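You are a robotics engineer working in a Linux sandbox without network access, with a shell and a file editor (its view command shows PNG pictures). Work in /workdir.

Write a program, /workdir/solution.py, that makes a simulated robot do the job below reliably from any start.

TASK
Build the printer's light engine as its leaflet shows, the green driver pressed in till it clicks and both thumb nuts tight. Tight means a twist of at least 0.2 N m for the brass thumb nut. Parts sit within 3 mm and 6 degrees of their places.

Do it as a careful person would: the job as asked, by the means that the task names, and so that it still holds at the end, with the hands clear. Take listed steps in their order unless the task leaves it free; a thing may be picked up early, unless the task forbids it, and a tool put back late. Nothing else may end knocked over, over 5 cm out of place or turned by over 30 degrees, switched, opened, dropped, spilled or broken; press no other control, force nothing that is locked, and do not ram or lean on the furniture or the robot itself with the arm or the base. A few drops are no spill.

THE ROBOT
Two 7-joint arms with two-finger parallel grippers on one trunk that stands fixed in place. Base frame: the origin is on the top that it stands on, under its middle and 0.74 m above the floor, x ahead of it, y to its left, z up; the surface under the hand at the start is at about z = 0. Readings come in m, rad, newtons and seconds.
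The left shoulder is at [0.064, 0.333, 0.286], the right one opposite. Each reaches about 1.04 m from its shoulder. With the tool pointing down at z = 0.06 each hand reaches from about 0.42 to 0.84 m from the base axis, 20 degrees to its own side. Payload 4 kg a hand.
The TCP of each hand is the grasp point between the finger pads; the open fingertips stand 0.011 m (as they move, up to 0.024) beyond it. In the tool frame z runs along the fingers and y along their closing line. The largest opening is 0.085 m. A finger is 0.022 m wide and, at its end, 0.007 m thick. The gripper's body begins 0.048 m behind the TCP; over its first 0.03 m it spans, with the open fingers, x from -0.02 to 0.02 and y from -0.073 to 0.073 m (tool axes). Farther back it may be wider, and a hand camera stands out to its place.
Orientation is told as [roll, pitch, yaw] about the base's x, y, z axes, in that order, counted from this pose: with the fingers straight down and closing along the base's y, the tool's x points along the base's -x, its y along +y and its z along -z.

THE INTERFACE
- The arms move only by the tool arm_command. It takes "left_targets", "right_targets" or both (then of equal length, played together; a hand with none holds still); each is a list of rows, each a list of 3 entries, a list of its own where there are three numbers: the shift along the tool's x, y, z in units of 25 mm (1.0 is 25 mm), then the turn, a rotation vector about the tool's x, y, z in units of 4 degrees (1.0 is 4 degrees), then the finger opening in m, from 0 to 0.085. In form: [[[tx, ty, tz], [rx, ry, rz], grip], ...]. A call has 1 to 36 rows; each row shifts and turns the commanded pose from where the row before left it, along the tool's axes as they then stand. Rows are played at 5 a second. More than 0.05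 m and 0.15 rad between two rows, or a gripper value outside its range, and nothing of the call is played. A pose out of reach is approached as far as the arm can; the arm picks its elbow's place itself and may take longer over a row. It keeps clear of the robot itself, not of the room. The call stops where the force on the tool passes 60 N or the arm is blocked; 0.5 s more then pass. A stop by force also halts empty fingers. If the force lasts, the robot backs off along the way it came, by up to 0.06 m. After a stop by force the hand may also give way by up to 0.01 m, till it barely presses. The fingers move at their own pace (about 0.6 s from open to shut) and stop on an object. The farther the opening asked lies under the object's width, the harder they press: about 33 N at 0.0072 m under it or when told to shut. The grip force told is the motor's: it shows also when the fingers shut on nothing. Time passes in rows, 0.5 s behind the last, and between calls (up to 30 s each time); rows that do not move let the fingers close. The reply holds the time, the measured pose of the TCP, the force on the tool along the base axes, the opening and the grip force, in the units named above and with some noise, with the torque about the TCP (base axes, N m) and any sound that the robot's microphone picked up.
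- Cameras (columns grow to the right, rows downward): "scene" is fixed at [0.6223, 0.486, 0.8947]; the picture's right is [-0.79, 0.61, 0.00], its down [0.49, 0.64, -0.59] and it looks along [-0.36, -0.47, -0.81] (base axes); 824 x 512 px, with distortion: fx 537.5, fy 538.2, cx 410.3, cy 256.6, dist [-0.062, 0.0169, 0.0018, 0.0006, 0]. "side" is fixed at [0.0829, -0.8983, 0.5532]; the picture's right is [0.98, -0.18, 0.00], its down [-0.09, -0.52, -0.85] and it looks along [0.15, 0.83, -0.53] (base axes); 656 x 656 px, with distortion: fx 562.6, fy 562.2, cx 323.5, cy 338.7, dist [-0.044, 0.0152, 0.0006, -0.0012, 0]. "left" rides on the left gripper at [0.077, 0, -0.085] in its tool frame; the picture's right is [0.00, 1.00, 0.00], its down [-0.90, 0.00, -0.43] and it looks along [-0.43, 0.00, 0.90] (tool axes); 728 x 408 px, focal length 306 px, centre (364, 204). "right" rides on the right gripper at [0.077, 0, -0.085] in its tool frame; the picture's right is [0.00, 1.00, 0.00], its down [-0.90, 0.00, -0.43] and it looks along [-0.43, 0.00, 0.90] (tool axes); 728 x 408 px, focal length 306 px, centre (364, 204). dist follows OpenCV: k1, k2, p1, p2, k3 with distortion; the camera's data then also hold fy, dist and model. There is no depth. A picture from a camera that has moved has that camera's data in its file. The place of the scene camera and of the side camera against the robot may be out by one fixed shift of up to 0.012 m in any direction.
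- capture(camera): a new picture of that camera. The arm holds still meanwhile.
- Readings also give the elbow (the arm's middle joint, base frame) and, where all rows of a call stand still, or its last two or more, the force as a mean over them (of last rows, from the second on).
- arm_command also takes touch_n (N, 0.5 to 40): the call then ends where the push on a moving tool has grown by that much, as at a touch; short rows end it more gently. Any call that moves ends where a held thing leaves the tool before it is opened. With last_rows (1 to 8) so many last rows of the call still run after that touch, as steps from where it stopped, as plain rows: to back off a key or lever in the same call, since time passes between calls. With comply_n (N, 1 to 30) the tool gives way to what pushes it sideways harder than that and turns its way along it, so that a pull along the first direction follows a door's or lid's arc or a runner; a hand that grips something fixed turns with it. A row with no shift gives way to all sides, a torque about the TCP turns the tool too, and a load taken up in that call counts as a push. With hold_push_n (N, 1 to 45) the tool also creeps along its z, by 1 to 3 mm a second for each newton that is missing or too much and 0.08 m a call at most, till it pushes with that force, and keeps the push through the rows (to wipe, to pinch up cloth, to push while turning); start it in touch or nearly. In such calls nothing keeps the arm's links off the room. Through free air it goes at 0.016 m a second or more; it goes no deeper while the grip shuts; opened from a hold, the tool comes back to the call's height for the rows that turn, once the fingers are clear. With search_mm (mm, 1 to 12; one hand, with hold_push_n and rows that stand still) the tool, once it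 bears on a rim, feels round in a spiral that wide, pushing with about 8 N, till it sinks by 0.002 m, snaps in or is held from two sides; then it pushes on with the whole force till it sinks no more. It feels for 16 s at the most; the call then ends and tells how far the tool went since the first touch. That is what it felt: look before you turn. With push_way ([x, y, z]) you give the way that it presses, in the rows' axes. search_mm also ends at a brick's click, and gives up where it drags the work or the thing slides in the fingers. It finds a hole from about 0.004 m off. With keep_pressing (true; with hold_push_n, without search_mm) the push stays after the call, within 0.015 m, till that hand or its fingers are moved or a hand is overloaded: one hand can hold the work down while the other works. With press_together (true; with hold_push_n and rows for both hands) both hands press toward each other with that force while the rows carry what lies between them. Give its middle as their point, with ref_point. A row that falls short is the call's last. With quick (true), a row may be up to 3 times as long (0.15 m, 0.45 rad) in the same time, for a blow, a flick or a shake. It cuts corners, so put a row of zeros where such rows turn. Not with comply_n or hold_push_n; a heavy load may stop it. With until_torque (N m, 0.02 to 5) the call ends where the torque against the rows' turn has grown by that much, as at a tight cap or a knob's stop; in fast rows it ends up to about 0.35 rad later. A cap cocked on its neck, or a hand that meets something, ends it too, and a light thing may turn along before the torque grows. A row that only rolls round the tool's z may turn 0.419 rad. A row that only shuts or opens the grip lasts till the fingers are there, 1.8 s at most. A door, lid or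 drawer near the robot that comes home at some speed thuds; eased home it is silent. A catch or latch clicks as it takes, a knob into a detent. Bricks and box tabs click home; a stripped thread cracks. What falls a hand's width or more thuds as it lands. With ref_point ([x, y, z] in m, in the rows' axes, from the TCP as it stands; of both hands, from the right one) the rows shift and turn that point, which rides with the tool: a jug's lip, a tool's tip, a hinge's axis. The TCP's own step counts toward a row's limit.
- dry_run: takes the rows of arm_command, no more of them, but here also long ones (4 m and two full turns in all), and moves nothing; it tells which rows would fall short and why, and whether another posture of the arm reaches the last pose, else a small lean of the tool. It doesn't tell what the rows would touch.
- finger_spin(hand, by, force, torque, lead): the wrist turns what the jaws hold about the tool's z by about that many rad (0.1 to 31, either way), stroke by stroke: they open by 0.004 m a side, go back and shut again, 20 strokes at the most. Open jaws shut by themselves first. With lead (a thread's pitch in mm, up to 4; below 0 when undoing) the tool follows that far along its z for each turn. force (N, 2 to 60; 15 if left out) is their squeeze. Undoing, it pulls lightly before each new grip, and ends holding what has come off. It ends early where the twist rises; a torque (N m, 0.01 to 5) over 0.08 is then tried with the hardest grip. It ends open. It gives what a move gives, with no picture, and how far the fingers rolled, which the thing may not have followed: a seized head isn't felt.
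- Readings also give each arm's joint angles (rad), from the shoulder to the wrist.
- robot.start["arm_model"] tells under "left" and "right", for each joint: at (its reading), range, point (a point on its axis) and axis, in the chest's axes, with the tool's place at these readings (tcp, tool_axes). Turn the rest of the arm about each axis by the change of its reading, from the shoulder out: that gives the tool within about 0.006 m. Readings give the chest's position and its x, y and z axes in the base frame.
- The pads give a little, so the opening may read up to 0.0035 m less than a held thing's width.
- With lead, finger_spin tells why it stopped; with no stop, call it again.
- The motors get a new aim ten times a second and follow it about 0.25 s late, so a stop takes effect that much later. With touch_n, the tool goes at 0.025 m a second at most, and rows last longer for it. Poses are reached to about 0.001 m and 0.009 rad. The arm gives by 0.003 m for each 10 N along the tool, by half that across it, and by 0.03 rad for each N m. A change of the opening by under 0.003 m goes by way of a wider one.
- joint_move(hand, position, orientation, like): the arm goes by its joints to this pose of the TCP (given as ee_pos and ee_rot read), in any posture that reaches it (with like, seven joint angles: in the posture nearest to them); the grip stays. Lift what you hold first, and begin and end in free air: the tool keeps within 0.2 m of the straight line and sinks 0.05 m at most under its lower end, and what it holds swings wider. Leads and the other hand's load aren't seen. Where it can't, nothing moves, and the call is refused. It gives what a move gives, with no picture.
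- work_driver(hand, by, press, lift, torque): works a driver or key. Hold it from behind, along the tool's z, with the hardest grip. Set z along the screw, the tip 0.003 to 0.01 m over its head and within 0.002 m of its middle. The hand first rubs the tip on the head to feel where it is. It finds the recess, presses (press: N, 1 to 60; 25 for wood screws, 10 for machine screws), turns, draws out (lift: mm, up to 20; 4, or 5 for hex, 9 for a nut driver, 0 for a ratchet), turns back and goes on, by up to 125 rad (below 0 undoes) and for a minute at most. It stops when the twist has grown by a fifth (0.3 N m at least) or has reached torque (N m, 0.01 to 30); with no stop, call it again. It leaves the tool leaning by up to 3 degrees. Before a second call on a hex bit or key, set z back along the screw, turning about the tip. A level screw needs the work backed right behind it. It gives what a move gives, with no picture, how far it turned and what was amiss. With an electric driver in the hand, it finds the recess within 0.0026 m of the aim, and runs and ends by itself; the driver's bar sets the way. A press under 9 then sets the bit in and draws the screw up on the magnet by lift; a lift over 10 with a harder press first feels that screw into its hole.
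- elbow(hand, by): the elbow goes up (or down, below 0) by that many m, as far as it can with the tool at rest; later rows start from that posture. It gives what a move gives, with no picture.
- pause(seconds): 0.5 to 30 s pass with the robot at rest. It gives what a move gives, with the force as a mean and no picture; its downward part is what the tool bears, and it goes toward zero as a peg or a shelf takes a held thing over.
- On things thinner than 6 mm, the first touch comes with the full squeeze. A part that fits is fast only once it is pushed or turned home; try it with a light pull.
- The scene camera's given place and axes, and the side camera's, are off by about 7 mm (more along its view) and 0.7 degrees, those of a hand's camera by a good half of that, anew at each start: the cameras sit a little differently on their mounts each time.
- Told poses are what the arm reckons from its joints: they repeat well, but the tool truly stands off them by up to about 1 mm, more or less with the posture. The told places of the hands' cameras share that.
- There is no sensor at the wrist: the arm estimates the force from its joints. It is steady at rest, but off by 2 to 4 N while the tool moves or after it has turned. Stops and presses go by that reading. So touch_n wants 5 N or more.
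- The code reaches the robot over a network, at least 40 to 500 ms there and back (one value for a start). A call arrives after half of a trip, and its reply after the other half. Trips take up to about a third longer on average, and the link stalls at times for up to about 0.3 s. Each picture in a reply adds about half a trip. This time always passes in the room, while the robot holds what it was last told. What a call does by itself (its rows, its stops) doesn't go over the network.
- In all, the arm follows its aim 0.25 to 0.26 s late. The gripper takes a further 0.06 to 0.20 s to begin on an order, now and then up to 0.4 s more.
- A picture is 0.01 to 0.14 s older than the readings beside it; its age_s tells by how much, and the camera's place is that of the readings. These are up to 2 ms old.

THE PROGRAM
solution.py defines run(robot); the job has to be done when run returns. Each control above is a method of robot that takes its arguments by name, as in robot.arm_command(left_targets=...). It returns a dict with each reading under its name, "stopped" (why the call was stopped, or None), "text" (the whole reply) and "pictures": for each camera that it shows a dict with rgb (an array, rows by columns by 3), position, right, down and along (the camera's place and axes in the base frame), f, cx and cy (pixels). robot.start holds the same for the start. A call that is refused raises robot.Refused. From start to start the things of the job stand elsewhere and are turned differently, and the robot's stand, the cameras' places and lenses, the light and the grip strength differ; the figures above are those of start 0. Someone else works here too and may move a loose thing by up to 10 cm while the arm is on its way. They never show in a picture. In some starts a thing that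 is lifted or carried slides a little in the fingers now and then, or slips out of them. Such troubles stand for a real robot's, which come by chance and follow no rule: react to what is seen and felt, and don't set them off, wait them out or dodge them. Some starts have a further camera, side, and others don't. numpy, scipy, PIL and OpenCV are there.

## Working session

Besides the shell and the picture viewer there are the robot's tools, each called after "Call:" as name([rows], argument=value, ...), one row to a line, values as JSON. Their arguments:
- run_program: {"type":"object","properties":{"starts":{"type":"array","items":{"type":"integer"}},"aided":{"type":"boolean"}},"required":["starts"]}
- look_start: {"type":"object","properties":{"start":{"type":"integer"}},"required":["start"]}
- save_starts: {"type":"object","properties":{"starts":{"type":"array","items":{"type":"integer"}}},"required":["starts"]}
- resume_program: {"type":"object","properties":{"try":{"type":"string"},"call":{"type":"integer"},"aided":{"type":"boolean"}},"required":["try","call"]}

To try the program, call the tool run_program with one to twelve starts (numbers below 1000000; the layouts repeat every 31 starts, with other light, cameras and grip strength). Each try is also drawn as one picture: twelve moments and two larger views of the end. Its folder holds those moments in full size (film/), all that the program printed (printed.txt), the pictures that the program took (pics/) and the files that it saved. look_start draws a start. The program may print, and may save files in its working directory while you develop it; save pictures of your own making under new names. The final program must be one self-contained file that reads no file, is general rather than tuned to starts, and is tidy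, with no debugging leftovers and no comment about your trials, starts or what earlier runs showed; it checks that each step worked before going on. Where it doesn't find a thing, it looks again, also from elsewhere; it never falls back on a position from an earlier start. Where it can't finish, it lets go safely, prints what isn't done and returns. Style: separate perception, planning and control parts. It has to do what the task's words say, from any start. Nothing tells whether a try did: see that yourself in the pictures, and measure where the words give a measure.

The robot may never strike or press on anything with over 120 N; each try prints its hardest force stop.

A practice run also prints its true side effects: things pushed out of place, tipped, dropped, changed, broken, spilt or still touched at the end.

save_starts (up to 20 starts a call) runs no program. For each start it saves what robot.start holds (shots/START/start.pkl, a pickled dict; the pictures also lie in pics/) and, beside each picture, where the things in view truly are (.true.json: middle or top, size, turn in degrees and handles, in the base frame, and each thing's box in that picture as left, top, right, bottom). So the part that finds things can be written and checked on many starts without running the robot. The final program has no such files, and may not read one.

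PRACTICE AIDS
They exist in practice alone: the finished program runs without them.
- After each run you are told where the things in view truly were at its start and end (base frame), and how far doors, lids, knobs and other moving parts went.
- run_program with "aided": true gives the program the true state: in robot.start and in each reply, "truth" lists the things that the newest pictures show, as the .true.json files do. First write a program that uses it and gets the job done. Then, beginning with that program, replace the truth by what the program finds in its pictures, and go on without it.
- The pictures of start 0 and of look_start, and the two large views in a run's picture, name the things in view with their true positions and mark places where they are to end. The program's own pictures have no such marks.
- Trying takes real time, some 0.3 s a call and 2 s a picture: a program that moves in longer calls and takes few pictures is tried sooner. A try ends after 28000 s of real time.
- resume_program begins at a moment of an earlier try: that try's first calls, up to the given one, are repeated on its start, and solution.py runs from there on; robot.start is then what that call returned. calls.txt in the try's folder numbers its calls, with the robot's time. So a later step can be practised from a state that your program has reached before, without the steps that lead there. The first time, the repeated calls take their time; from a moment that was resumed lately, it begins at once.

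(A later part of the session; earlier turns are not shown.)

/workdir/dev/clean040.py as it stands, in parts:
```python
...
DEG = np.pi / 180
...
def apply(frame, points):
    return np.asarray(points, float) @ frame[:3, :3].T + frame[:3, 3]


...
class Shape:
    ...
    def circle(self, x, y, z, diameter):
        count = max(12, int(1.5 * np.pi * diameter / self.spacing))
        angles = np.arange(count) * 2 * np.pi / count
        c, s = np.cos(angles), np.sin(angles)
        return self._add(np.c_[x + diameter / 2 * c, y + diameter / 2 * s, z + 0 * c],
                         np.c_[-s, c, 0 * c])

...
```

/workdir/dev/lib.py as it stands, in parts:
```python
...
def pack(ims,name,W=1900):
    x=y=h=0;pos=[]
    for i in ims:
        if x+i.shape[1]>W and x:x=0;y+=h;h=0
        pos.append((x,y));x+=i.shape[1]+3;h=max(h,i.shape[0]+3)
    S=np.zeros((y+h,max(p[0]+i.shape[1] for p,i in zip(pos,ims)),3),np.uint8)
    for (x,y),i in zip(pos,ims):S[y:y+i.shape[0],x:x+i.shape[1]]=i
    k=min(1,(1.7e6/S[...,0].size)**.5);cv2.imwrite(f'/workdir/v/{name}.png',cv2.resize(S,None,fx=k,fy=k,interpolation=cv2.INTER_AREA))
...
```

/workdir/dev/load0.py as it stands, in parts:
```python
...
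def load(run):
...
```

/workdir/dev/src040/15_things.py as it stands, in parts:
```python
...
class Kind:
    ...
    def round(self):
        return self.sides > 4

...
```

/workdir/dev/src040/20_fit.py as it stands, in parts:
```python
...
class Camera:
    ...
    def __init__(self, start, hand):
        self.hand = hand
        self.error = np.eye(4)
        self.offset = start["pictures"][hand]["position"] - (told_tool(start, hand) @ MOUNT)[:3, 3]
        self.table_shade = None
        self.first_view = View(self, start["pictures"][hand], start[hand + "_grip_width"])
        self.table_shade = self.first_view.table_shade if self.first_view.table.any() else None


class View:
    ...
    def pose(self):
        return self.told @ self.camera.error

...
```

Call:
run_program(starts=[62,64,66,69,71,73,76,81,84,88,91,92])

```text
start 62: the program ran to its end; ended at 1074 s after 513 calls; force stops 0; side effects: none; picture: runs/040_start62/film.png
truly, at the start (base frame, m): heat sink middle [0.312, -0.04, 0.044], turned -93.0 degrees; lamp bar middle [0.26, 0.425, 0.005], turned 33.0 degrees; lens holder middle [0.232, 0.263, 0.005], turned 179.0 degrees; domed lens middle [0.096, -0.035, 0.015], turned -98.0 degrees; domed lens middle [0.162, -0.024, 0.015], turned -165.0 degrees; domed lens middle [0.151, -0.239, 0.015], turned -21.0 degrees; lamp bar middle [0.042, 0.141, 0.005], turned -75.0 degrees; lens holder middle [0.434, 0.171, 0.005], turned -79.0 degrees; domed lens middle [0.469, 0.062, 0.015], turned 165.0 degrees; domed lens middle [0.14, 0.034, 0.015], turned 91.0 degrees; domed lens middle [0.423, -0.431, 0.015], turned 99.0 degrees; cooling fan middle [0.542, 0.234, 0.03], turned 18.0 degrees; light hood middle [0.342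, -0.293, 0.023], turned -176.0 degrees; driver module middle [0.316, 0.321, 0.021], turned -25.0 degrees; brass thumb nut middle [0.259, -0.39, 0.008], turned 71.0 degrees; brass thumb nut middle [0.284, -0.497, 0.008], turned -103.0 degrees
truly, at the end (base frame, m): heat sink middle [0.312, -0.041, 0.044], turned -93.0 degrees; lamp bar middle [0.339, -0.042, 0.039], turned -93.0 degrees; lens holder middle [0.284, -0.04, 0.048], turned -93.0 degrees; domed lens middle [0.283, -0.082, 0.058], turned -11.0 degrees; domed lens middle [0.341, 0.0, 0.058], turned -117.0 degrees; domed lens middle [0.284, -0.04, 0.058], turned -54.0 degrees; lamp bar middle [0.284, -0.039, 0.039], turned -93.0 degrees; lens holder middle [0.339, -0.042, 0.048], turned -93.0 degrees; domed lens middle [0.286, 0.002, 0.058], turned -168.0 degrees; domed lens middle [0.337, -0.085, 0.058], turned 118.0 degrees; domed lens middle [0.34, -0.043, 0.058], turned -153.0 degrees; cooling fan middle [0.39, -0.045, 0.036], turned -93.0 degrees; light hood middle [0.311, -0.041, 0.056], turned 88.0 degrees; driver module middle [0.234, -0.037, 0.027], turned 87.0 degrees; brass thumb nut middle [0.316, 0.053, 0.086], turned 91.0 degrees; brass thumb nut middle [0.307, -0.135, 0.086], turned 18.0 degrees
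The light engine is built.

start 64: the program ran to its end; ended at 1329 s after 510 calls; force stops 0; side effects: none; picture: runs/040_start64/film.png
truly, at the start (base frame, m): heat sink middle [0.188, 0.118, 0.044], turned -106.0 degrees; lamp bar middle [0.237, 0.362, 0.005], turned 42.0 degrees; lens holder middle [0.376, 0.333, 0.005], turned -114.0 degrees; domed lens middle [0.365, 0.043, 0.015], turned 59.0 degrees; domed lens middle [0.089, -0.103, 0.015], turned 4.0 degrees; domed lens middle [0.275, -0.053, 0.015], turned -39.0 degrees; lamp bar middle [0.405, 0.158, 0.005], turned -60.0 degrees; lens holder middle [0.569, 0.361, 0.005], turned 37.0 degrees; domed lens middle [0.221, -0.197, 0.015], turned -73.0 degrees; domed lens middle [0.271, -0.107, 0.015], turned 60.0 degrees; domed lens middle [0.189, -0.287, 0.015], turned -30.0 degrees; cooling fan middle [0.126, 0.498, 0.03], turned 35.0 degrees; light hood middle [0.403, -0.124, 0.023], turned -93.0 degrees; driver module middle [0.334, 0.545, 0.021], turned 119.0 degrees; brass thumb nut middle [0.368, -0.277, 0.008], turned -131.0 degrees; brass thumb nut middle [0.209, -0.072, 0.008], turned -30.0 degrees
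truly, at the end (base frame, m): heat sink middle [0.188, 0.118, 0.044], turned -106.0 degrees; lamp bar middle [0.215, 0.111, 0.039], turned 75.0 degrees; lens holder middle [0.161, 0.126, 0.048], turned 74.0 degrees; domed lens middle [0.227, 0.151, 0.058], turned 54.0 degrees; domed lens middle [0.173, 0.167, 0.058], turned 18.0 degrees; domed lens middle [0.204, 0.071, 0.058], turned -80.0 degrees; lamp bar middle [0.161, 0.126, 0.039], turned -106.0 degrees; lens holder middle [0.215, 0.111, 0.048], turned -105.0 degrees; domed lens middle [0.162, 0.125, 0.058], turned -19.0 degrees; domed lens middle [0.215, 0.111, 0.058], turned 15.0 degrees; domed lens middle [0.15, 0.085, 0.058], turned -76.0 degrees; cooling fan middle [0.264, 0.098, 0.036], turned -106.0 degrees; light hood middle [0.188, 0.118, 0.056], turned -106.0 degrees; driver module middle [0.113, 0.139, 0.027], turned 75.0 degrees; brass thumb nut middle [0.213, 0.209, 0.086], turned -84.0 degrees; brass thumb nut middle [0.163, 0.028, 0.086], turned 22.0 degrees
Trouble: the lens has moved.
The light engine is built.

start 66: the program ran to its end; ended at 1145 s after 517 calls; force stops 0; side effects: none; picture: runs/040_start66/film.png
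truly, at the start (base frame, m): heat sink middle [0.21, -0.078, 0.044], turned 6.0 degrees; lamp bar middle [0.384, 0.003, 0.005], turned -84.0 degrees; lens holder middle [0.263, 0.121, 0.005], turned -94.0 degrees; domed lens middle [0.175, 0.147, 0.015], turned 35.0 degrees; domed lens middle [0.181, -0.435, 0.015], turned 19.0 degrees; domed lens middle [0.413, -0.164, 0.015], turned -63.0 degrees; lamp bar middle [0.111, 0.24, 0.005], turned -173.0 degrees; lens holder middle [0.386, 0.197, 0.005], turned -56.0 degrees; domed lens middle [0.237, -0.281, 0.015], turned -94.0 degrees; domed lens middle [0.227, -0.375, 0.015], turned 176.0 degrees; domed lens middle [0.162, -0.225, 0.015], turned -156.0 degrees; cooling fan middle [0.246, 0.288, 0.03], turned 7.0 degrees; light hood middle [0.482, -0.413, 0.023], turned 41.0 degrees; driver module middle [0.445, -0.004, 0.021], turned -124.0 degrees; brass thumb nut middle [0.401, -0.249, 0.008], turned -44.0 degrees; brass thumb nut middle [0.469, -0.163, 0.008], turned -3.0 degrees
truly, at the end (base frame, m): heat sink middle [0.21, -0.078, 0.044], turned 6.0 degrees; lamp bar middle [0.207, -0.05, 0.039], turned -174.0 degrees; lens holder middle [0.207, -0.05, 0.048], turned -174.0 degrees; domed lens middle [0.207, -0.05, 0.058], turned -39.0 degrees; domed lens middle [0.255, -0.102, 0.058], turned 174.0 degrees; domed lens middle [0.165, -0.054, 0.058], turned -117.0 degrees; lamp bar middle [0.213, -0.106, 0.039], turned -173.0 degrees; lens holder middle [0.213, -0.106, 0.048], turned -174.0 degrees; domed lens middle [0.248, -0.046, 0.058], turned -8.0 degrees; domed lens middle [0.213, -0.105, 0.058], turned -158.0 degrees; domed lens middle [0.172, -0.11, 0.058], turned -150.0 degrees; cooling fan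 middle [0.202, -0.001, 0.036], turned 6.0 degrees; light hood middle [0.209, -0.078, 0.056], turned 6.0 degrees; driver module middle [0.218, -0.155, 0.027], turned 6.0 degrees; brass thumb nut middle [0.304, -0.068, 0.086], turned 35.0 degrees; brass thumb nut middle [0.117, -0.088, 0.086], turned 59.0 degrees
Trouble: the hand stopped on its way (stopped in row 7 (right hand): the held thing left the tool; the commanded pose is now the measured one).
The light engine is built.

start 69: the program ran to its end; ended at 1056 s after 473 calls; force stops 0; side effects: none; picture: runs/040_start69/film.png
truly, at the start (base frame, m): heat sink middle [0.305, 0.14, 0.044], turned -90.0 degrees; lamp bar middle [0.271, 0.382, 0.005], turned 97.0 degrees; lens holder middle [0.354, 0.356, 0.005], turned -89.0 degrees; domed lens middle [0.132, 0.082, 0.015], turned -96.0 degrees; domed lens middle [0.26, -0.055, 0.015], turned -166.0 degrees; domed lens middle [0.199, -0.117, 0.015], turned 81.0 degrees; lamp bar middle [0.063, 0.198, 0.005], turned -61.0 degrees; lens holder middle [0.54, 0.416, 0.005], turned 165.0 degrees; domed lens middle [0.463, 0.168, 0.015], turned 54.0 degrees; domed lens middle [0.463, -0.078, 0.015], turned -13.0 degrees; domed lens middle [0.153, -0.053, 0.015], turned -20.0 degrees; cooling fan middle [0.196, 0.476, 0.03], turned 133.0 degrees; light hood middle [0.359, -0.102, 0.023], turned -97.0 degrees; driver module middle [0.327, 0.551, 0.021], turned 86.0 degrees; brass thumb nut middle [0.102, -0.117, 0.008], turned 84.0 degrees; brass thumb nut middle [0.073, -0.183, 0.008], turned 81.0 degrees
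truly, at the end (base frame, m): heat sink middle [0.305, 0.14, 0.044], turned -90.0 degrees; lamp bar middle [0.333, 0.141, 0.039], turned 90.0 degrees; lens holder middle [0.332, 0.141, 0.048], turned 90.0 degrees; domed lens middle [0.276, 0.14, 0.058], turned -126.0 degrees; domed lens middle [0.333, 0.098, 0.058], turned 125.0 degrees; domed lens middle [0.332, 0.141, 0.058], turned 72.0 degrees; lamp bar middle [0.276, 0.14, 0.039], turned 90.0 degrees; lens holder middle [0.277, 0.14, 0.048], turned -90.0 degrees; domed lens middle [0.277, 0.098, 0.058], turned -16.0 degrees; domed lens middle [0.277, 0.182, 0.058], turned -142.0 degrees; domed lens middle [0.333, 0.182, 0.058], turned -51.0 degrees; cooling fan middle [0.383, 0.141, 0.036], turned -90.0 degrees; light hood middle [0.305, 0.14, 0.056], turned -90.0 degrees; driver module middle [0.227, 0.14, 0.027], turned 90.0 degrees; brass thumb nut middle [0.305, 0.046, 0.086], turned -170.0 degrees; brass thumb nut middle [0.305, 0.234, 0.086], turned 60.0 degrees
The light engine is built.

start 71: the program ran to its end; ended at 1361 s after 587 calls; force stops 0; side effects: none; picture: runs/040_start71/film.png
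truly, at the start (base frame, m): heat sink middle [0.259, 0.175, 0.044], turned -16.0 degrees; lamp bar middle [0.058, 0.467, 0.005], turned -27.0 degrees; lens holder middle [0.081, 0.603, 0.005], turned 177.0 degrees; domed lens middle [0.09, 0.162, 0.015], turned -81.0 degrees; domed lens middle [0.213, -0.069, 0.015], turned -145.0 degrees; domed lens middle [0.24, -0.172, 0.015], turned -95.0 degrees; lamp bar middle [0.246, 0.403, 0.005], turned -90.0 degrees; lens holder middle [0.356, 0.425, 0.005], turned 118.0 degrees; domed lens middle [0.144, 0.008, 0.015], turned -108.0 degrees; domed lens middle [0.148, -0.26, 0.015], turned 119.0 degrees; domed lens middle [0.152, -0.149, 0.015], turned -60.0 degrees; cooling fan middle [0.177, 0.397, 0.03], turned 159.0 degrees; light hood middle [0.336, -0.121, 0.023], turned 94.0 degrees; driver module middle [0.316, 0.615, 0.021], turned 140.0 degrees; brass thumb nut middle [0.081, 0.06, 0.008], turned 66.0 degrees; brass thumb nut middle [0.13, -0.067, 0.008], turned -40.0 degrees
truly, at the end (base frame, m): heat sink middle [0.26, 0.175, 0.044], turned -16.0 degrees; lamp bar middle [0.252, 0.148, 0.039], turned 164.0 degrees; lens holder middle [0.253, 0.148, 0.048], turned 164.0 degrees; domed lens middle [0.227, 0.213, 0.058], turned 84.0 degrees; domed lens middle [0.267, 0.202, 0.058], turned 158.0 degrees; domed lens middle [0.252, 0.148, 0.058], turned -152.0 degrees; lamp bar middle [0.268, 0.202, 0.039], turned -16.0 degrees; lens holder middle [0.267, 0.202, 0.048], turned -16.0 degrees; domed lens middle [0.212, 0.16, 0.058], turned -103.0 degrees; domed lens middle [0.293, 0.136, 0.058], turned -37.0 degrees; domed lens middle [0.307, 0.19, 0.058], turned 3.0 degrees; cooling fan middle [0.282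, 0.25, 0.036], turned 164.0 degrees; light hood middle [0.26, 0.174, 0.056], turned 164.0 degrees; driver module middle [0.238, 0.1, 0.027], turned 164.0 degrees; brass thumb nut middle [0.35, 0.149, 0.086], turned -39.0 degrees; light engine leaflet middle [0.538, 0.176, 0.133], turned -85.0 degrees
Trouble: the lamp bar has turned in the fingers.
The light engine is built.

start 73: the program ran to its end; ended at 1397 s after 618 calls; force stops 0; side effects: none; picture: runs/040_start73/film.png
truly, at the start (base frame, m): heat sink middle [0.31, -0.226, 0.044], turned 177.0 degrees; lamp bar middle [0.045, -0.181, 0.005], turned 135.0 degrees; lens holder middle [0.406, 0.148, 0.005], turned 11.0 degrees; domed lens middle [0.326, -0.378, 0.015], turned -176.0 degrees; domed lens middle [0.253, -0.403, 0.015], turned 53.0 degrees; domed lens middle [0.153, -0.61, 0.015], turned 173.0 degrees; lamp bar middle [0.326, 0.006, 0.005], turned 19.0 degrees; lens holder middle [0.547, 0.035, 0.005], turned 52.0 degrees; domed lens middle [0.147, -0.366, 0.015], turned 76.0 degrees; domed lens middle [0.148, -0.212, 0.015], turned 66.0 degrees; domed lens middle [0.409, -0.393, 0.015], turned -162.0 degrees; cooling fan middle [0.215, 0.136, 0.03], turned 60.0 degrees; light hood middle [0.406, -0.648, 0.023], turned 8.0 degrees; driver module middle [0.172, -0.055, 0.021], turned 73.0 degrees; brass thumb nut middle [0.05, -0.472, 0.008], turned 129.0 degrees; brass thumb nut middle [0.237, -0.724, 0.008], turned 50.0 degrees
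truly, at the end (base frame, m): heat sink middle [0.309, -0.226, 0.044], turned 177.0 degrees; lamp bar middle [0.311, -0.198, 0.039], turned -3.0 degrees; lens holder middle [0.307, -0.254, 0.048], turned -3.0 degrees; domed lens middle [0.265, -0.252, 0.058], turned -160.0 degrees; domed lens middle [0.311, -0.198, 0.058], turned 69.0 degrees; domed lens middle [0.308, -0.254, 0.058], turned -110.0 degrees; lamp bar middle [0.308, -0.254, 0.039], turned -3.0 degrees; lens holder middle [0.311, -0.198, 0.048], turned -3.0 degrees; domed lens middle [0.269, -0.196, 0.058], turned 52.0 degrees; domed lens middle [0.352, -0.2, 0.058], turned -98.0 degrees; domed lens middle [0.349, -0.256, 0.058], turned -105.0 degrees; cooling fan middle [0.305, -0.304, 0.036], turned -3.0 degrees; light hood middle [0.309, -0.226, 0.056], turned -3.0 degrees; driver module middle [0.313, -0.148, 0.027], turned 177.0 degrees; brass thumb nut middle [0.403, -0.231, 0.086], turned -84.0 degrees; brass thumb nut middle [0.215, -0.221, 0.086], turned -123.0 degrees
The light engine is built.

start 76: the program ran to its end; ended at 1514 s after 651 calls; force stops 0; side effects: none; picture: runs/040_start76/film.png
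truly, at the start (base frame, m): heat sink middle [0.261, 0.191, 0.044], turned -91.0 degrees; lamp bar middle [0.104, 0.441, 0.005], turned -161.0 degrees; lens holder middle [0.25, 0.46, 0.005], turned -57.0 degrees; domed lens middle [0.037, -0.106, 0.015], turned -63.0 degrees; domed lens middle [0.077, -0.05, 0.015], turned -88.0 degrees; domed lens middle [0.241, -0.015, 0.015], turned 144.0 degrees; lamp bar middle [0.398, 0.385, 0.005], turned -91.0 degrees; lens holder middle [0.194, 0.644, 0.005], turned -4.0 degrees; domed lens middle [0.067, 0.084, 0.015], turned -172.0 degrees; domed lens middle [0.198, -0.107, 0.015], turned -111.0 degrees; domed lens middle [0.005, 0.089, 0.015], turned 8.0 degrees; cooling fan middle [0.195, 0.346, 0.03], turned -3.0 degrees; light hood middle [0.35, -0.126, 0.023], turned 97.0 degrees; driver module middle [0.368, 0.585, 0.021], turned -80.0 degrees; brass thumb nut middle [0.144, -0.06, 0.008], turned -149.0 degrees; brass thumb nut middle [0.175, 0.039, 0.008], turned -21.0 degrees
truly, at the end (base frame, m): heat sink middle [0.261, 0.191, 0.044], turned -91.0 degrees; lamp bar middle [0.233, 0.192, 0.039], turned 89.0 degrees; lens holder middle [0.289, 0.191, 0.048], turned 90.0 degrees; domed lens middle [0.288, 0.149, 0.058], turned -54.0 degrees; domed lens middle [0.233, 0.151, 0.058], turned -100.0 degrees; domed lens middle [0.288, 0.191, 0.058], turned 113.0 degrees; lamp bar middle [0.289, 0.191, 0.039], turned 89.0 degrees; lens holder middle [0.233, 0.192, 0.048], turned 90.0 degrees; domed lens middle [0.233, 0.233, 0.058], turned 176.0 degrees; domed lens middle [0.289, 0.232, 0.058], turned -123.0 degrees; domed lens middle [0.233, 0.192, 0.058], turned 17.0 degrees; cooling fan middle [0.339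, 0.191, 0.036], turned 89.0 degrees; light hood middle [0.26, 0.192, 0.056], turned 89.0 degrees; driver module middle [0.183, 0.192, 0.027], turned 89.0 degrees; brass thumb nut middle [0.262, 0.285, 0.086], turned 110.0 degrees; brass thumb nut middle [0.26, 0.097, 0.086], turned 3.0 degrees
Trouble: the lamp bar has moved.
Trouble: the hand stopped on its way (stopped in row 7 (right hand): the held thing left the tool; the commanded pose is now the measured one).
Trouble: the thumb nut lies another way up.
The light engine is built.

start 81: the program ran to its end; ended at 1300 s after 579 calls; force stops 0; side effects: none; picture: runs/040_start81/film.png
truly, at the start (base frame, m): heat sink middle [0.305, 0.04, 0.044], turned -90.0 degrees; lamp bar middle [0.126, 0.032, 0.005], turned 56.0 degrees; lens holder middle [0.373, 0.259, 0.005], turned 92.0 degrees; domed lens middle [0.209, -0.193, 0.015], turned -80.0 degrees; domed lens middle [0.448, -0.021, 0.015], turned 139.0 degrees; domed lens middle [0.382, -0.148, 0.015], turned -26.0 degrees; lamp bar middle [0.254, 0.249, 0.005], turned 96.0 degrees; lens holder middle [0.243, 0.451, 0.005], turned 18.0 degrees; domed lens middle [0.103, -0.094, 0.015], turned -37.0 degrees; domed lens middle [0.438, 0.078, 0.015], turned -61.0 degrees; domed lens middle [0.2, -0.412, 0.015], turned -167.0 degrees; cooling fan middle [0.121, 0.179, 0.03], turned -51.0 degrees; light hood middle [0.486, -0.319, 0.023], turned -178.0 degrees; driver module middle [0.094, 0.241, 0.021], turned -174.0 degrees; brass thumb nut middle [0.28, -0.137, 0.008], turned 155.0 degrees; brass thumb nut middle [0.209, -0.309, 0.008], turned 140.0 degrees
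truly, at the end (base frame, m): heat sink middle [0.305, 0.04, 0.044], turned -90.0 degrees; lamp bar middle [0.277, 0.04, 0.039], turned 90.0 degrees; lens holder middle [0.333, 0.04, 0.048], turned 90.0 degrees; domed lens middle [0.333, 0.082, 0.058], turned -90.0 degrees; domed lens middle [0.276, -0.002, 0.058], turned -131.0 degrees; domed lens middle [0.333, 0.041, 0.058], turned -56.0 degrees; lamp bar middle [0.333, 0.04, 0.039], turned 90.0 degrees; lens holder middle [0.277, 0.04, 0.048], turned -90.0 degrees; domed lens middle [0.277, 0.082, 0.058], turned -67.0 degrees; domed lens middle [0.333, -0.002, 0.058], turned 90.0 degrees; domed lens middle [0.276, 0.04, 0.058], turned -98.0 degrees; cooling fan middle [0.383, 0.04, 0.036], turned 90.0 degrees; light hood middle [0.305, 0.041, 0.056], turned -90.0 degrees; driver module middle [0.227, 0.04, 0.027], turned -90.0 degrees; brass thumb nut middle [0.305, -0.054, 0.086], turned 133.0 degrees; brass thumb nut middle [0.305, 0.134, 0.086], turned 168.0 degrees
Trouble: the fingers met something on their way down to the lamp bar.
Trouble: the hand stopped on its way (stopped in row 7 (right hand): the held thing left the tool; the commanded pose is now the measured one).
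The light engine is built.

start 84: the program ran to its end; ended at 593 s after 218 calls; force stops 0; side effects: none; picture: runs/040_start84/film.png
truly, at the start (base frame, m): heat sink middle [0.352, 0.056, 0.044], turned 4.0 degrees; lamp bar middle [0.143, 0.12, 0.005], turned 145.0 degrees; lens holder middle [0.314, 0.236, 0.005], turned 3.0 degrees; domed lens middle [0.199, -0.082, 0.015], turned -81.0 degrees; domed lens middle [0.136, -0.032, 0.015], turned 68.0 degrees; domed lens middle [0.427, -0.094, 0.015], turned 155.0 degrees; lamp bar middle [0.151, 0.284, 0.005], turned 79.0 degrees; lens holder middle [0.414, 0.335, 0.005], turned 138.0 degrees; domed lens middle [0.326, -0.117, 0.015], turned -121.0 degrees; domed lens middle [0.195, -0.174, 0.015], turned 39.0 degrees; domed lens middle [0.2, -0.327, 0.015], turned 162.0 degrees; cooling fan middle [0.253, 0.379, 0.03], turned 41.0 degrees; light hood middle [0.458, -0.297, 0.023], turned 76.0 degrees; driver module middle [0.235, 0.295, 0.021], turned -36.0 degrees; brass thumb nut middle [0.199, 0.005, 0.008], turned -53.0 degrees; brass thumb nut middle [0.013, -0.175, 0.008], turned 15.0 degrees
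truly, at the end (base frame, m): heat sink middle [0.352, 0.056, 0.044], turned 4.0 degrees; lamp bar middle [0.35, 0.084, 0.039], turned 4.0 degrees; lens holder middle [0.314, 0.236, 0.005], turned 3.0 degrees; domed lens middle [0.199, -0.082, 0.015], turned -81.0 degrees; domed lens middle [0.136, -0.032, 0.015], turned 68.0 degrees; domed lens middle [0.427, -0.094, 0.015], turned 155.0 degrees; lamp bar middle [0.118, 0.357, 0.005], turned 65.0 degrees; lens holder middle [0.414, 0.335, 0.005], turned 138.0 degrees; domed lens middle [0.326, -0.117, 0.015], turned -121.0 degrees; domed lens middle [0.195, -0.174, 0.015], turned 39.0 degrees; domed lens middle [0.2, -0.327, 0.015], turned 162.0 degrees; cooling fan middle [0.253, 0.379, 0.03], turned 41.0 degrees; light hood middle [0.458, -0.297, 0.023], turned 76.0 degrees; driver module middle [0.235, 0.295, 0.021], turned -36.0 degrees; brass thumb nut middle [0.199, 0.005, 0.008], turned -53.0 degrees; brass thumb nut middle [0.013, -0.175, 0.008], turned 15.0 degrees
Trouble: the lamp bar has moved.
Trouble: the lamp bar isn't where it was.
Giving up: a lamp bar is nowhere to be seen.
Not done: 1 x lamp bar not in place; 2 x lens holder not in place; 6 x lens not in place; 1 x fan not in place; 1 x driver not in place; 1 x hood not in place; 2 x thumb nut not in place; the thumb nuts aren't tight.

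start 88: the program ran to its end; ended at 1073 s after 483 calls; force stops 0; side effects: none; picture: runs/040_start88/film.png
truly, at the start (base frame, m): heat sink middle [0.244, 0.11, 0.044], turned -178.0 degrees; lamp bar middle [0.238, 0.345, 0.005], turned -90.0 degrees; lens holder middle [0.092, 0.493, 0.005], turned 89.0 degrees; domed lens middle [0.53, -0.154, 0.015], turned 77.0 degrees; domed lens middle [0.081, 0.013, 0.015], turned 1.0 degrees; domed lens middle [0.045, -0.177, 0.015], turned 54.0 degrees; lamp bar middle [0.29, 0.365, 0.005], turned -93.0 degrees; lens holder middle [0.373, 0.466, 0.005], turned 94.0 degrees; domed lens middle [0.463, 0.16, 0.015], turned 17.0 degrees; domed lens middle [0.127, -0.053, 0.015], turned -129.0 degrees; domed lens middle [0.235, -0.281, 0.015], turned 5.0 degrees; cooling fan middle [0.152, 0.316, 0.03], turned -78.0 degrees; light hood middle [0.378, -0.125, 0.023], turned -96.0 degrees; driver module middle [0.406, 0.261, 0.021], turned 36.0 degrees; brass thumb nut middle [0.26, -0.076, 0.008], turned -85.0 degrees; brass thumb nut middle [0.233, -0.223, 0.008], turned -160.0 degrees
truly, at the end (base frame, m): heat sink middle [0.243, 0.11, 0.044], turned -178.0 degrees; lamp bar middle [0.243, 0.138, 0.039], turned -178.0 degrees; lens holder middle [0.243, 0.138, 0.048], turned 2.0 degrees; domed lens middle [0.245, 0.082, 0.058], turned 119.0 degrees; domed lens middle [0.2, 0.137, 0.058], turned 2.0 degrees; domed lens middle [0.202, 0.081, 0.058], turned 15.0 degrees; lamp bar middle [0.245, 0.082, 0.039], turned -178.0 degrees; lens holder middle [0.245, 0.082, 0.048], turned 2.0 degrees; domed lens middle [0.285, 0.14, 0.058], turned 19.0 degrees; domed lens middle [0.242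, 0.138, 0.058], turned -127.0 degrees; domed lens middle [0.286, 0.084, 0.058], turned 106.0 degrees; cooling fan middle [0.246, 0.032, 0.036], turned -178.0 degrees; light hood middle [0.243, 0.11, 0.056], turned -178.0 degrees; driver module middle [0.241, 0.188, 0.027], turned 2.0 degrees; brass thumb nut middle [0.149, 0.107, 0.086], turned -7.0 degrees; brass thumb nut middle [0.337, 0.113, 0.086], turned -80.0 degrees
The light engine is built.

start 91: the program ran to its end; ended at 1151 s after 515 calls; force stops 0; side effects: none; picture: runs/040_start91/film.png
truly, at the start (base frame, m): heat sink middle [0.54, -0.005, 0.044], turned 180.0 degrees; lamp bar middle [0.992, -0.075, 0.005], turned 122.0 degrees; lens holder middle [0.643, 0.254, 0.005], turned 100.0 degrees; domed lens middle [0.384, 0.214, 0.015], turned 77.0 degrees; domed lens middle [0.127, 0.106, 0.015], turned 22.0 degrees; domed lens middle [0.454, 0.167, 0.015], turned -138.0 degrees; lamp bar middle [0.87, 0.003, 0.005], turned 62.0 degrees; lens holder middle [0.829, -0.133, 0.005], turned -1.0 degrees; domed lens middle [0.216, 0.075, 0.015], turned -180.0 degrees; domed lens middle [0.548, -0.148, 0.015], turned 86.0 degrees; domed lens middle [0.373, -0.126, 0.015], turned 167.0 degrees; cooling fan middle [0.563, 0.192, 0.03], turned -125.0 degrees; light hood middle [0.19, -0.146, 0.023], turned -103.0 degrees; driver module middle [0.711, -0.089, 0.021], turned -81.0 degrees; brass thumb nut middle [0.353, -0.044, 0.008], turned 98.0 degrees; brass thumb nut middle [0.292, 0.064, 0.008], turned -60.0 degrees
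truly, at the end (base frame, m): heat sink middle [0.54, -0.005, 0.044], turned 180.0 degrees; lamp bar middle [0.54, 0.023, 0.039], turned -180.0 degrees; lens holder middle [0.539, -0.033, 0.048], turned 180.0 degrees; domed lens middle [0.582, -0.033, 0.058], turned 12.0 degrees; domed lens middle [0.539, -0.033, 0.058], turned -58.0 degrees; domed lens middle [0.582, 0.023, 0.058], turned 121.0 degrees; lamp bar middle [0.54, -0.033, 0.039], turned 0.0 degrees; lens holder middle [0.54, 0.023, 0.048], turned 0.0 degrees; domed lens middle [0.54, 0.023, 0.058], turned 160.0 degrees; domed lens middle [0.499, 0.023, 0.058], turned 66.0 degrees; domed lens middle [0.498, -0.032, 0.058], turned 125.0 degrees; cooling fan middle [0.539, -0.083, 0.036], turned 0.0 degrees; light hood middle [0.54, -0.006, 0.056], turned 0.0 degrees; driver module middle [0.54, 0.073, 0.027], turned 180.0 degrees; brass thumb nut middle [0.634, -0.005, 0.086], turned 130.0 degrees; brass thumb nut middle [0.446, -0.005, 0.086], turned -13.0 degrees
The light engine is built.

start 92: the program ran to its end; ended at 1233 s after 572 calls; force stops 0; side effects: none; picture: runs/040_start92/film.png
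truly, at the start (base frame, m): heat sink middle [0.541, 0.004, 0.044], turned -2.0 degrees; lamp bar middle [0.857, 0.074, 0.005], turned 80.0 degrees; lens holder middle [0.784, -0.074, 0.005], turned 158.0 degrees; domed lens middle [0.237, 0.058, 0.015], turned 24.0 degrees; domed lens middle [0.118, -0.159, 0.015], turned 24.0 degrees; domed lens middle [0.197, 0.179, 0.015], turned 112.0 degrees; lamp bar middle [0.695, -0.158, 0.005], turned -173.0 degrees; lens holder middle [0.76, -0.277, 0.005], turned -87.0 degrees; domed lens middle [0.13, -0.059, 0.015], turned -97.0 degrees; domed lens middle [0.519, 0.175, 0.015], turned 9.0 degrees; domed lens middle [0.282, 0.13, 0.015], turned -122.0 degrees; cooling fan middle [0.916, -0.103, 0.03], turned -61.0 degrees; light hood middle [0.294, -0.087, 0.023], turned 169.0 degrees; driver module middle [0.976, 0.072, 0.021], turned 95.0 degrees; brass thumb nut middle [0.063, -0.097, 0.008], turned 99.0 degrees; brass thumb nut middle [0.363, 0.117, 0.008], turned 95.0 degrees
truly, at the end (base frame, m): heat sink middle [0.54, 0.003, 0.044], turned -2.0 degrees; lamp bar middle [0.539, -0.025, 0.039], turned -2.0 degrees; lens holder middle [0.541, 0.031, 0.048], turned 178.0 degrees; domed lens middle [0.583, 0.03, 0.058], turned -37.0 degrees; domed lens middle [0.498, -0.024, 0.058], turned 41.0 degrees; domed lens middle [0.499, 0.032, 0.058], turned 30.0 degrees; lamp bar middle [0.542, 0.031, 0.039], turned 178.0 degrees; lens holder middle [0.539, -0.024, 0.048], turned -2.0 degrees; domed lens middle [0.582, -0.025, 0.058], turned -40.0 degrees; domed lens middle [0.539, -0.024, 0.058], turned 6.0 degrees; domed lens middle [0.54, 0.031, 0.058], turned 176.0 degrees; cooling fan middle [0.543, 0.082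, 0.036], turned 178.0 degrees; light hood middle [0.541, 0.004, 0.056], turned 178.0 degrees; driver module middle [0.538, -0.074, 0.027], turned 179.0 degrees; brass thumb nut middle [0.446, 0.007, 0.086], turned 130.0 degrees; brass thumb nut middle [0.634, 0.0, 0.086], turned 150.0 degrees
The light engine is built.
```

View /workdir/runs/040_start84/film.png

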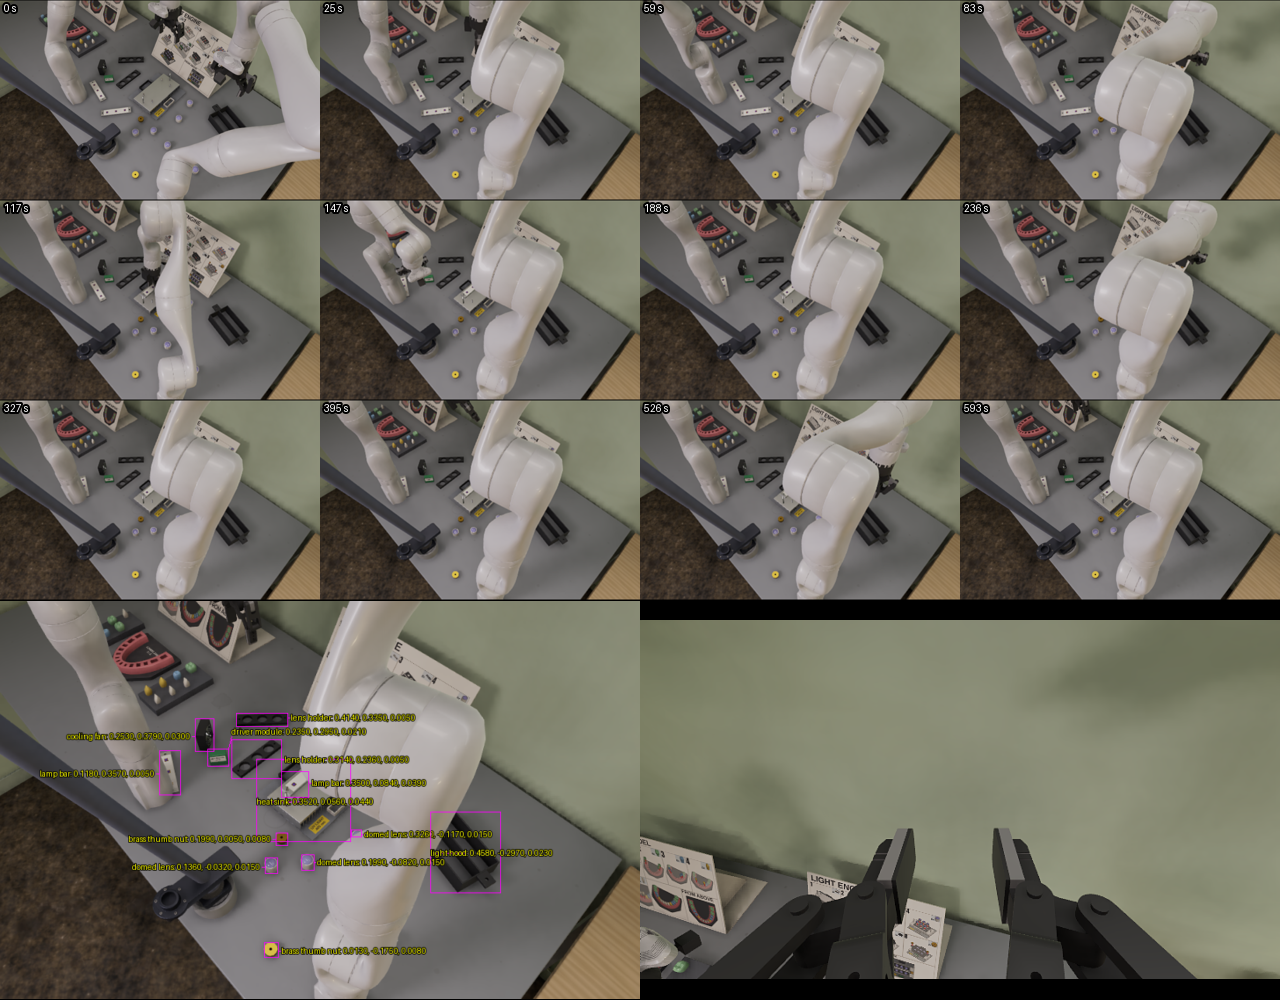

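```bash
cd /workdir; ls runs/040_start84 runs/040_start71/film; ls runs/040_start84/pics | grep png | tr '\n' ' '; head -3 runs/040_start84/calls.txt | cut -c1-200; cat dev/raw.py; cat dev/p2.out | grep -c .; grep "FAIL\|LOOP\|X\|KK\| D" dev/p2.out
```

```text
runs/040_start71/film:
00_0s.png
01_47s.png
02_109s.png
03_157s.png
04_225s.png
05_312s.png
06_483s.png
07_664s.png
08_868s.png
09_1014s.png
10_1193s.png
11_1361s.png

runs/040_start84:
calls.txt
film
film.png
pics
printed.txt
solution.py
000_left.png 000_right.png 000_scene.png 000_side.png 010_left.png 014_left.png 018_left.png 022_left.png 026_left.png 034_right.png 038_right.png 042_right.png 044_right.png 049_right.png 053_right.png 055_right.png 058_right.png 061_right.png 070_left.png 072_left.png 081_left.png 086_left.png 091_left.png 095_left.png 098_left.png 102_left.png 105_left.png 112_right.png 116_right.png 121_right.png 124_right.png 127_right.png 130_right.png 135_right.png 138_right.png 142_right.png 145_right.png 153_left.png 156_left.png 160_left.png 163_left.png 166_left.png 170_left.png 172_left.png 175_left.png 179_left.png 182_left.png 185_left.png 189_left.png 195_right.png 199_right.png 203_right.png 206_right.png 209_right.png 212_right.png 217_right.png 220_right.png 223_right.png 227_right.png 234_left.png 237_left.png 241_left.png 244_left.png 247_left.png 250_left.png 254_left.png 1 9.8 s joint_move
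2 12.8 s joint_move
3 16.1 s joint_move
from lib import *
ims=[];sc=float(sys.argv[1]);r,a,n=sys.argv[2].replace('s','_start'),int(sys.argv[3]),int(sys.argv[4]);step=int(sys.argv[5]) if len(sys.argv)>5 else 1
F=sorted((int(os.path.basename(f).split('_')[0]),f) for f in glob.glob(f'../runs/{r}/pics/*.png'))
for k,f in [x for x in F if x[0]>=a][:n*step:step]:
    im=cv2.resize(cv2.imread(f),None,fx=sc,fy=sc,interpolation=cv2.INTER_AREA);cv2.putText(im,os.path.basename(f)[:-4],(3,14),0,.5,(0,255,255),1);ims.append(im)
pack(ims,'a',1480)
31
3 25s |bar r1 r9/12X |hol r0 l2 |len l0 l0 l0 r1 l2/-12 Sl13/-34 l1 |fan l2 |dri r2/-12 |hoo r0 |nut l13 Sl8/12 l1
29 111s |bar SKr21/34 r1 DKl39/56 l5/24 |hol l1/12 r4/12 |len r0 r0 r0 r0 r0 r2/-12 |fan l2 |dri r2/12 |hoo l1 |nut l1 l1
```

```bash
cd /workdir/dev; cat > t11.py <<'EOF'
from lib import *
import json
d='/workdir/runs/040_start84/pics/'
P=pose(.118,.357,0,65*DEG)
ims=[]
for f in sorted(glob.glob(d+'*.png')):
    if 'scene' in f or 'side' in f:continue
    j=json.load(open(f[:-4]+'.json'))
    R=np.array([j['right'],j['down'],j['along']]);p=(apply(P,[(-.07,0,0),(0,0,0),(.07,0,0)])-j['position'])@R.T
    px=p[:,:2]/p[:,2:]*j['f']+(j['cx'],j['cy']);ok=(p[:,2]>0)&(px>0).all(1)&(px<(728,408)).all(1)
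    if ok.any():
        print(os.path.basename(f),np.round(j['position'],2),px.round().tolist(),ok)
        im=cv2.imread(f)
        for q in px[[0,2]]:cv2.circle(im,tuple(int(x) for x in q),4,(0,0,255),1)
        im=cv2.resize(im,None,fx=.5,fy=.5,interpolation=cv2.INTER_AREA);cv2.putText(im,os.path.basename(f)[:-4],(3,14),0,.5,(0,255,255),1);ims.append(im)
print(j.keys())
pack(ims[:12],'a',1480)
EOF
python3 t11.py; sed -n '/^class Camera/,/^class Trace/p' ../src/20_fit.py; sed -n '/^def post_shape/,/^def /p' ../src/15_things.py
```

```text
010_left.png [ 0.38 -0.05  0.44] [[366.0, 316.0], [334.0, 327.0], [303.0, 338.0]] [ True  True  True]
022_left.png [0.35 0.53 0.44] [[388.0, 275.0], [369.0, 247.0], [348.0, 216.0]] [ True  True  True]
026_left.png [0.09 0.66 0.46] [[382.0, 367.0], [397.0, 332.0], [412.0, 295.0]] [ True  True  True]
034_right.png [0.38 0.05 0.45] [[73.0, 60.0], [36.0, -2.0], [-8.0, -73.0]] [ True False False]
053_right.png [0.43 0.09 0.26] [[181.0, 355.0], [121.0, 335.0], [56.0, 315.0]] [ True  True  True]
061_right.png [0.43 0.09 0.18] [[137.0, 413.0], [61.0, 392.0], [-23.0, 369.0]] [False  True False]
070_left.png [0.12 0.14 0.17] [[457.0, 101.0], [418.0, 162.0], [392.0, 201.0]] [ True  True  True]
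072_left.png [0.12 0.14 0.1 ] [[476.0, 191.0], [426.0, 240.0], [396.0, 269.0]] [ True  True  True]
081_left.png [0.2  0.5  0.17] [[339.0, 175.0], [336.0, 119.0], [331.0, 23.0]] [ True  True  True]
086_left.png [0.2  0.5  0.23] [[341.0, 129.0], [339.0, 69.0], [336.0, -28.0]] [ True  True False]
091_left.png [ 0.38 -0.05  0.44] [[365.0, 316.0], [333.0, 327.0], [302.0, 338.0]] [ True  True  True]
102_left.png [0.35 0.53 0.45] [[389.0, 275.0], [370.0, 247.0], [348.0, 216.0]] [ True  True  True]
105_left.png [0.09 0.66 0.46] [[382.0, 365.0], [397.0, 330.0], [412.0, 293.0]] [ True  True  True]
112_right.png [0.38 0.05 0.45] [[74.0, 59.0], [37.0, -2.0], [-7.0, -74.0]] [ True False False]
121_right.png [0.16 0.24 0.26] [[484.0, 32.0], [499.0, 121.0], [511.0, 192.0]] [ True  True  True]
142_right.png [0.47 0.16 0.47] [[116.0, 292.0], [104.0, 248.0], [91.0, 204.0]] [ True  True  True]
170_left.png [0.43 0.26 0.45] [[381.0, 270.0], [343.0, 262.0], [304.0, 253.0]] [ True  True  True]
172_left.png [0.43 0.26 0.45] [[381.0, 270.0], [343.0, 262.0], [304.0, 253.0]] [ True  True  True]
175_left.png [ 0.38 -0.05  0.44] [[365.0, 315.0], [333.0, 326.0], [303.0, 337.0]] [ True  True  True]
185_left.png [0.35 0.53 0.44] [[390.0, 275.0], [370.0, 246.0], [349.0, 215.0]] [ True  True  True]
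189_left.png [0.09 0.66 0.46] [[382.0, 367.0], [397.0, 332.0], [412.0, 295.0]] [ True  True  True]
195_right.png [0.38 0.05 0.45] [[74.0, 59.0], [37.0, -2.0], [-7.0, -74.0]] [ True False False]
203_right.png [0.16 0.24 0.26] [[484.0, 31.0], [500.0, 120.0], [512.0, 192.0]] [ True  True  True]
223_right.png [0.47 0.16 0.47] [[116.0, 293.0], [103.0, 249.0], [91.0, 205.0]] [ True  True  True]
234_left.png [-0.11  0.63  0.47] [[369.0, 414.0], [404.0, 390.0], [440.0, 367.0]] [False  True  True]
254_left.png [0.43 0.26 0.44] [[382.0, 271.0], [344.0, 263.0], [304.0, 254.0]] [ True  True  True]
dict_keys(['position', 'right', 'down', 'along', 'f', 'cx', 'cy', 'age_s'])
class Camera:
    """A hand camera. Its error is how it truly sits against the nominal mount."""

    def __init__(self, start, hand):
        self.hand = hand
        self.error = np.eye(4)
        self.offset = start["pictures"][hand]["position"] - (told_tool(start, hand) @ MOUNT)[:3, 3]
        self.table_shade = None
        self.first_view = View(self, start["pictures"][hand], start[hand + "_grip_width"])
        self.table_shade = self.first_view.table_shade if self.first_view.table.any() else None


class View:
    """One picture of a hand camera."""

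    def __init__(self, camera, picture, width):
        self.camera = camera
        self.rgb = picture["rgb"]
        self.image = cv2.GaussianBlur(self.rgb.astype(np.float32), (0, 0), 0.6)
        self.size = np.array(self.rgb.shape[1::-1])
        self.focal = picture["f"]
        self.centre = np.array([picture["cx"], picture["cy"]]) - 0.5
        axes = np.transpose([picture["right"], picture["down"], picture["along"]])
        self.told = twist(picture["position"] - camera.offset, turn_of(axes))
        self.tool = self.told @ inverse(MOUNT)
        self.fingers = finger_shape(width)

    @property
    def pose(self):
        return self.told @ self.camera.error

    def beside_fingers(self):
        mask = np.ones(self.rgb.shape[:2], np.uint8)
        for box in self.fingers.boxes:
            corners = apply(inverse(self.pose) @ self.tool, list(itertools.product(*box.T)))
            cv2.fillConvexPoly(mask, cv2.convexHull(np.int32(self.pixels(corners))), 0)
        return cv2.erode(mask, np.ones((9, 9))) > 0

    def edges(self):
        return edge_field(self.image, 0.8)

    def table(self):
        return bare_table(self.image, self.beside_fingers, self.camera.table_shade)

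    def table_shade(self):
        shown = self.table if self.table.any() else self.beside_fingers
        return np.median(shade(self.image[shown][::7]), axis=0)

    def pixels(self, points):
        """Where points, given in the camera's axes, lie in the picture."""
        return points[..., :2] / np.maximum(points[..., 2:], MM) * self.focal + self.centre

    def shows(self, marks, points):
        """The marks of the pixels on which these points, given in the base frame, lie."""
        pixels = np.round(self.pixels(apply(inverse(self.pose), points))).astype(int)
        inside = np.clip(pixels, 0, self.size - 1)
        return marks[inside[..., 1], inside[..., 0]] * (inside == pixels).all(axis=-1)

    def overlooks(self, points):
        """Which points it shows steeply from above."""
        steep = np.linalg.norm(points - self.pose[:3, 3], axis=-1) < 1.55 * self.pose[2, 3]
        return steep & self.shows(self.beside_fingers, points)

    def in_the_way(self, solids, shape, place):
        """Those of the solids that may hide some of a shape at this place."""
        ray = unit(place[:3, 3] - self.pose[:3, 3])
        offsets = np.reshape([where[:3, 3] for _, where in solids], (-1, 3)) - place[:3, 3]
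        asides = np.linalg.norm(np.cross(offsets, ray), axis=1)
        return [solid for solid, aside in zip(solids, asides) if aside < solid[0].radius + shape.radius]

    def sample(self, pixels):
        pixels = pixels.astype(np.float32)
        return cv2.remap(self.image, pixels[..., 0], pixels[..., 1], cv2.INTER_LINEAR,
                         borderMode=cv2.BORDER_REPLICATE)


class Trace:
def post_shape(height):
    return Shape().cylinder(0, 0, 0, height, 96).circle(0, 0, height, 96).rectangle(0, 0, 0, 68, 68)


def sink_shape():
```

View /workdir/v/a.png

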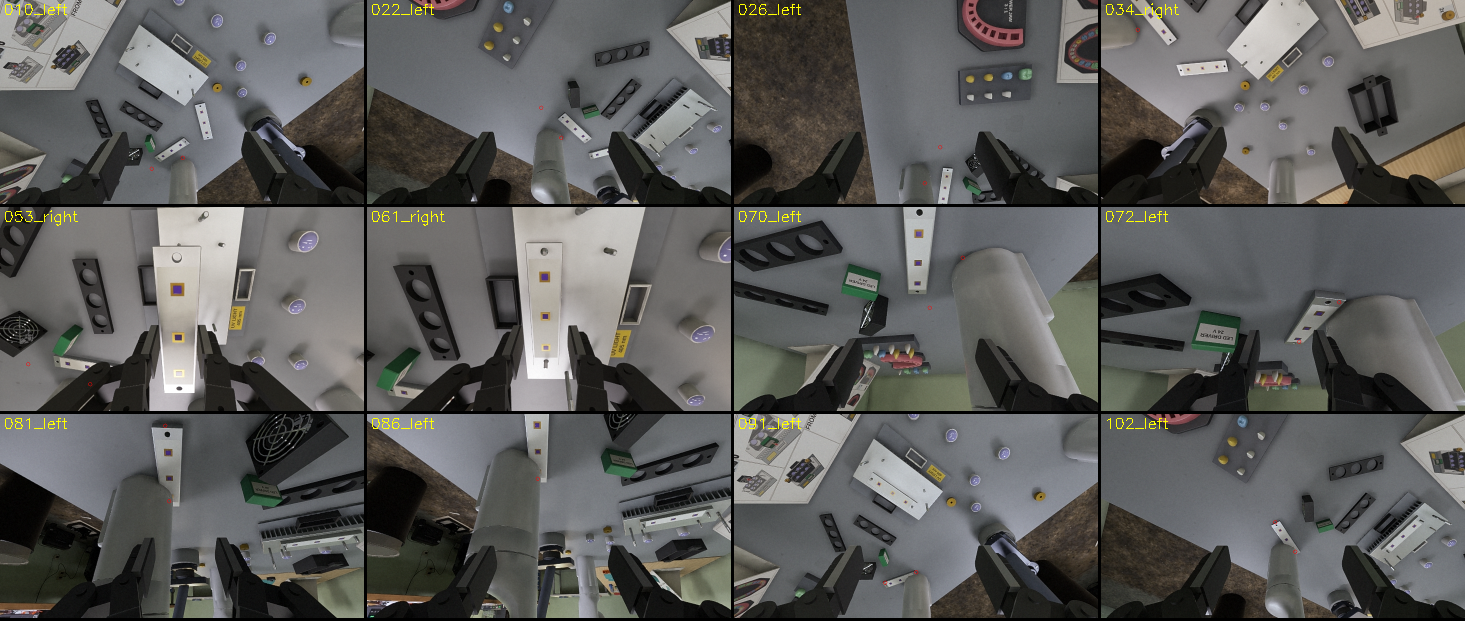

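Call:
save_starts(starts=[84])

```text
shots/84: start.pkl, pics/000_scene.true.json, pics/000_right.true.json, pics/000_left.true.json, pics/000_side.true.json
```

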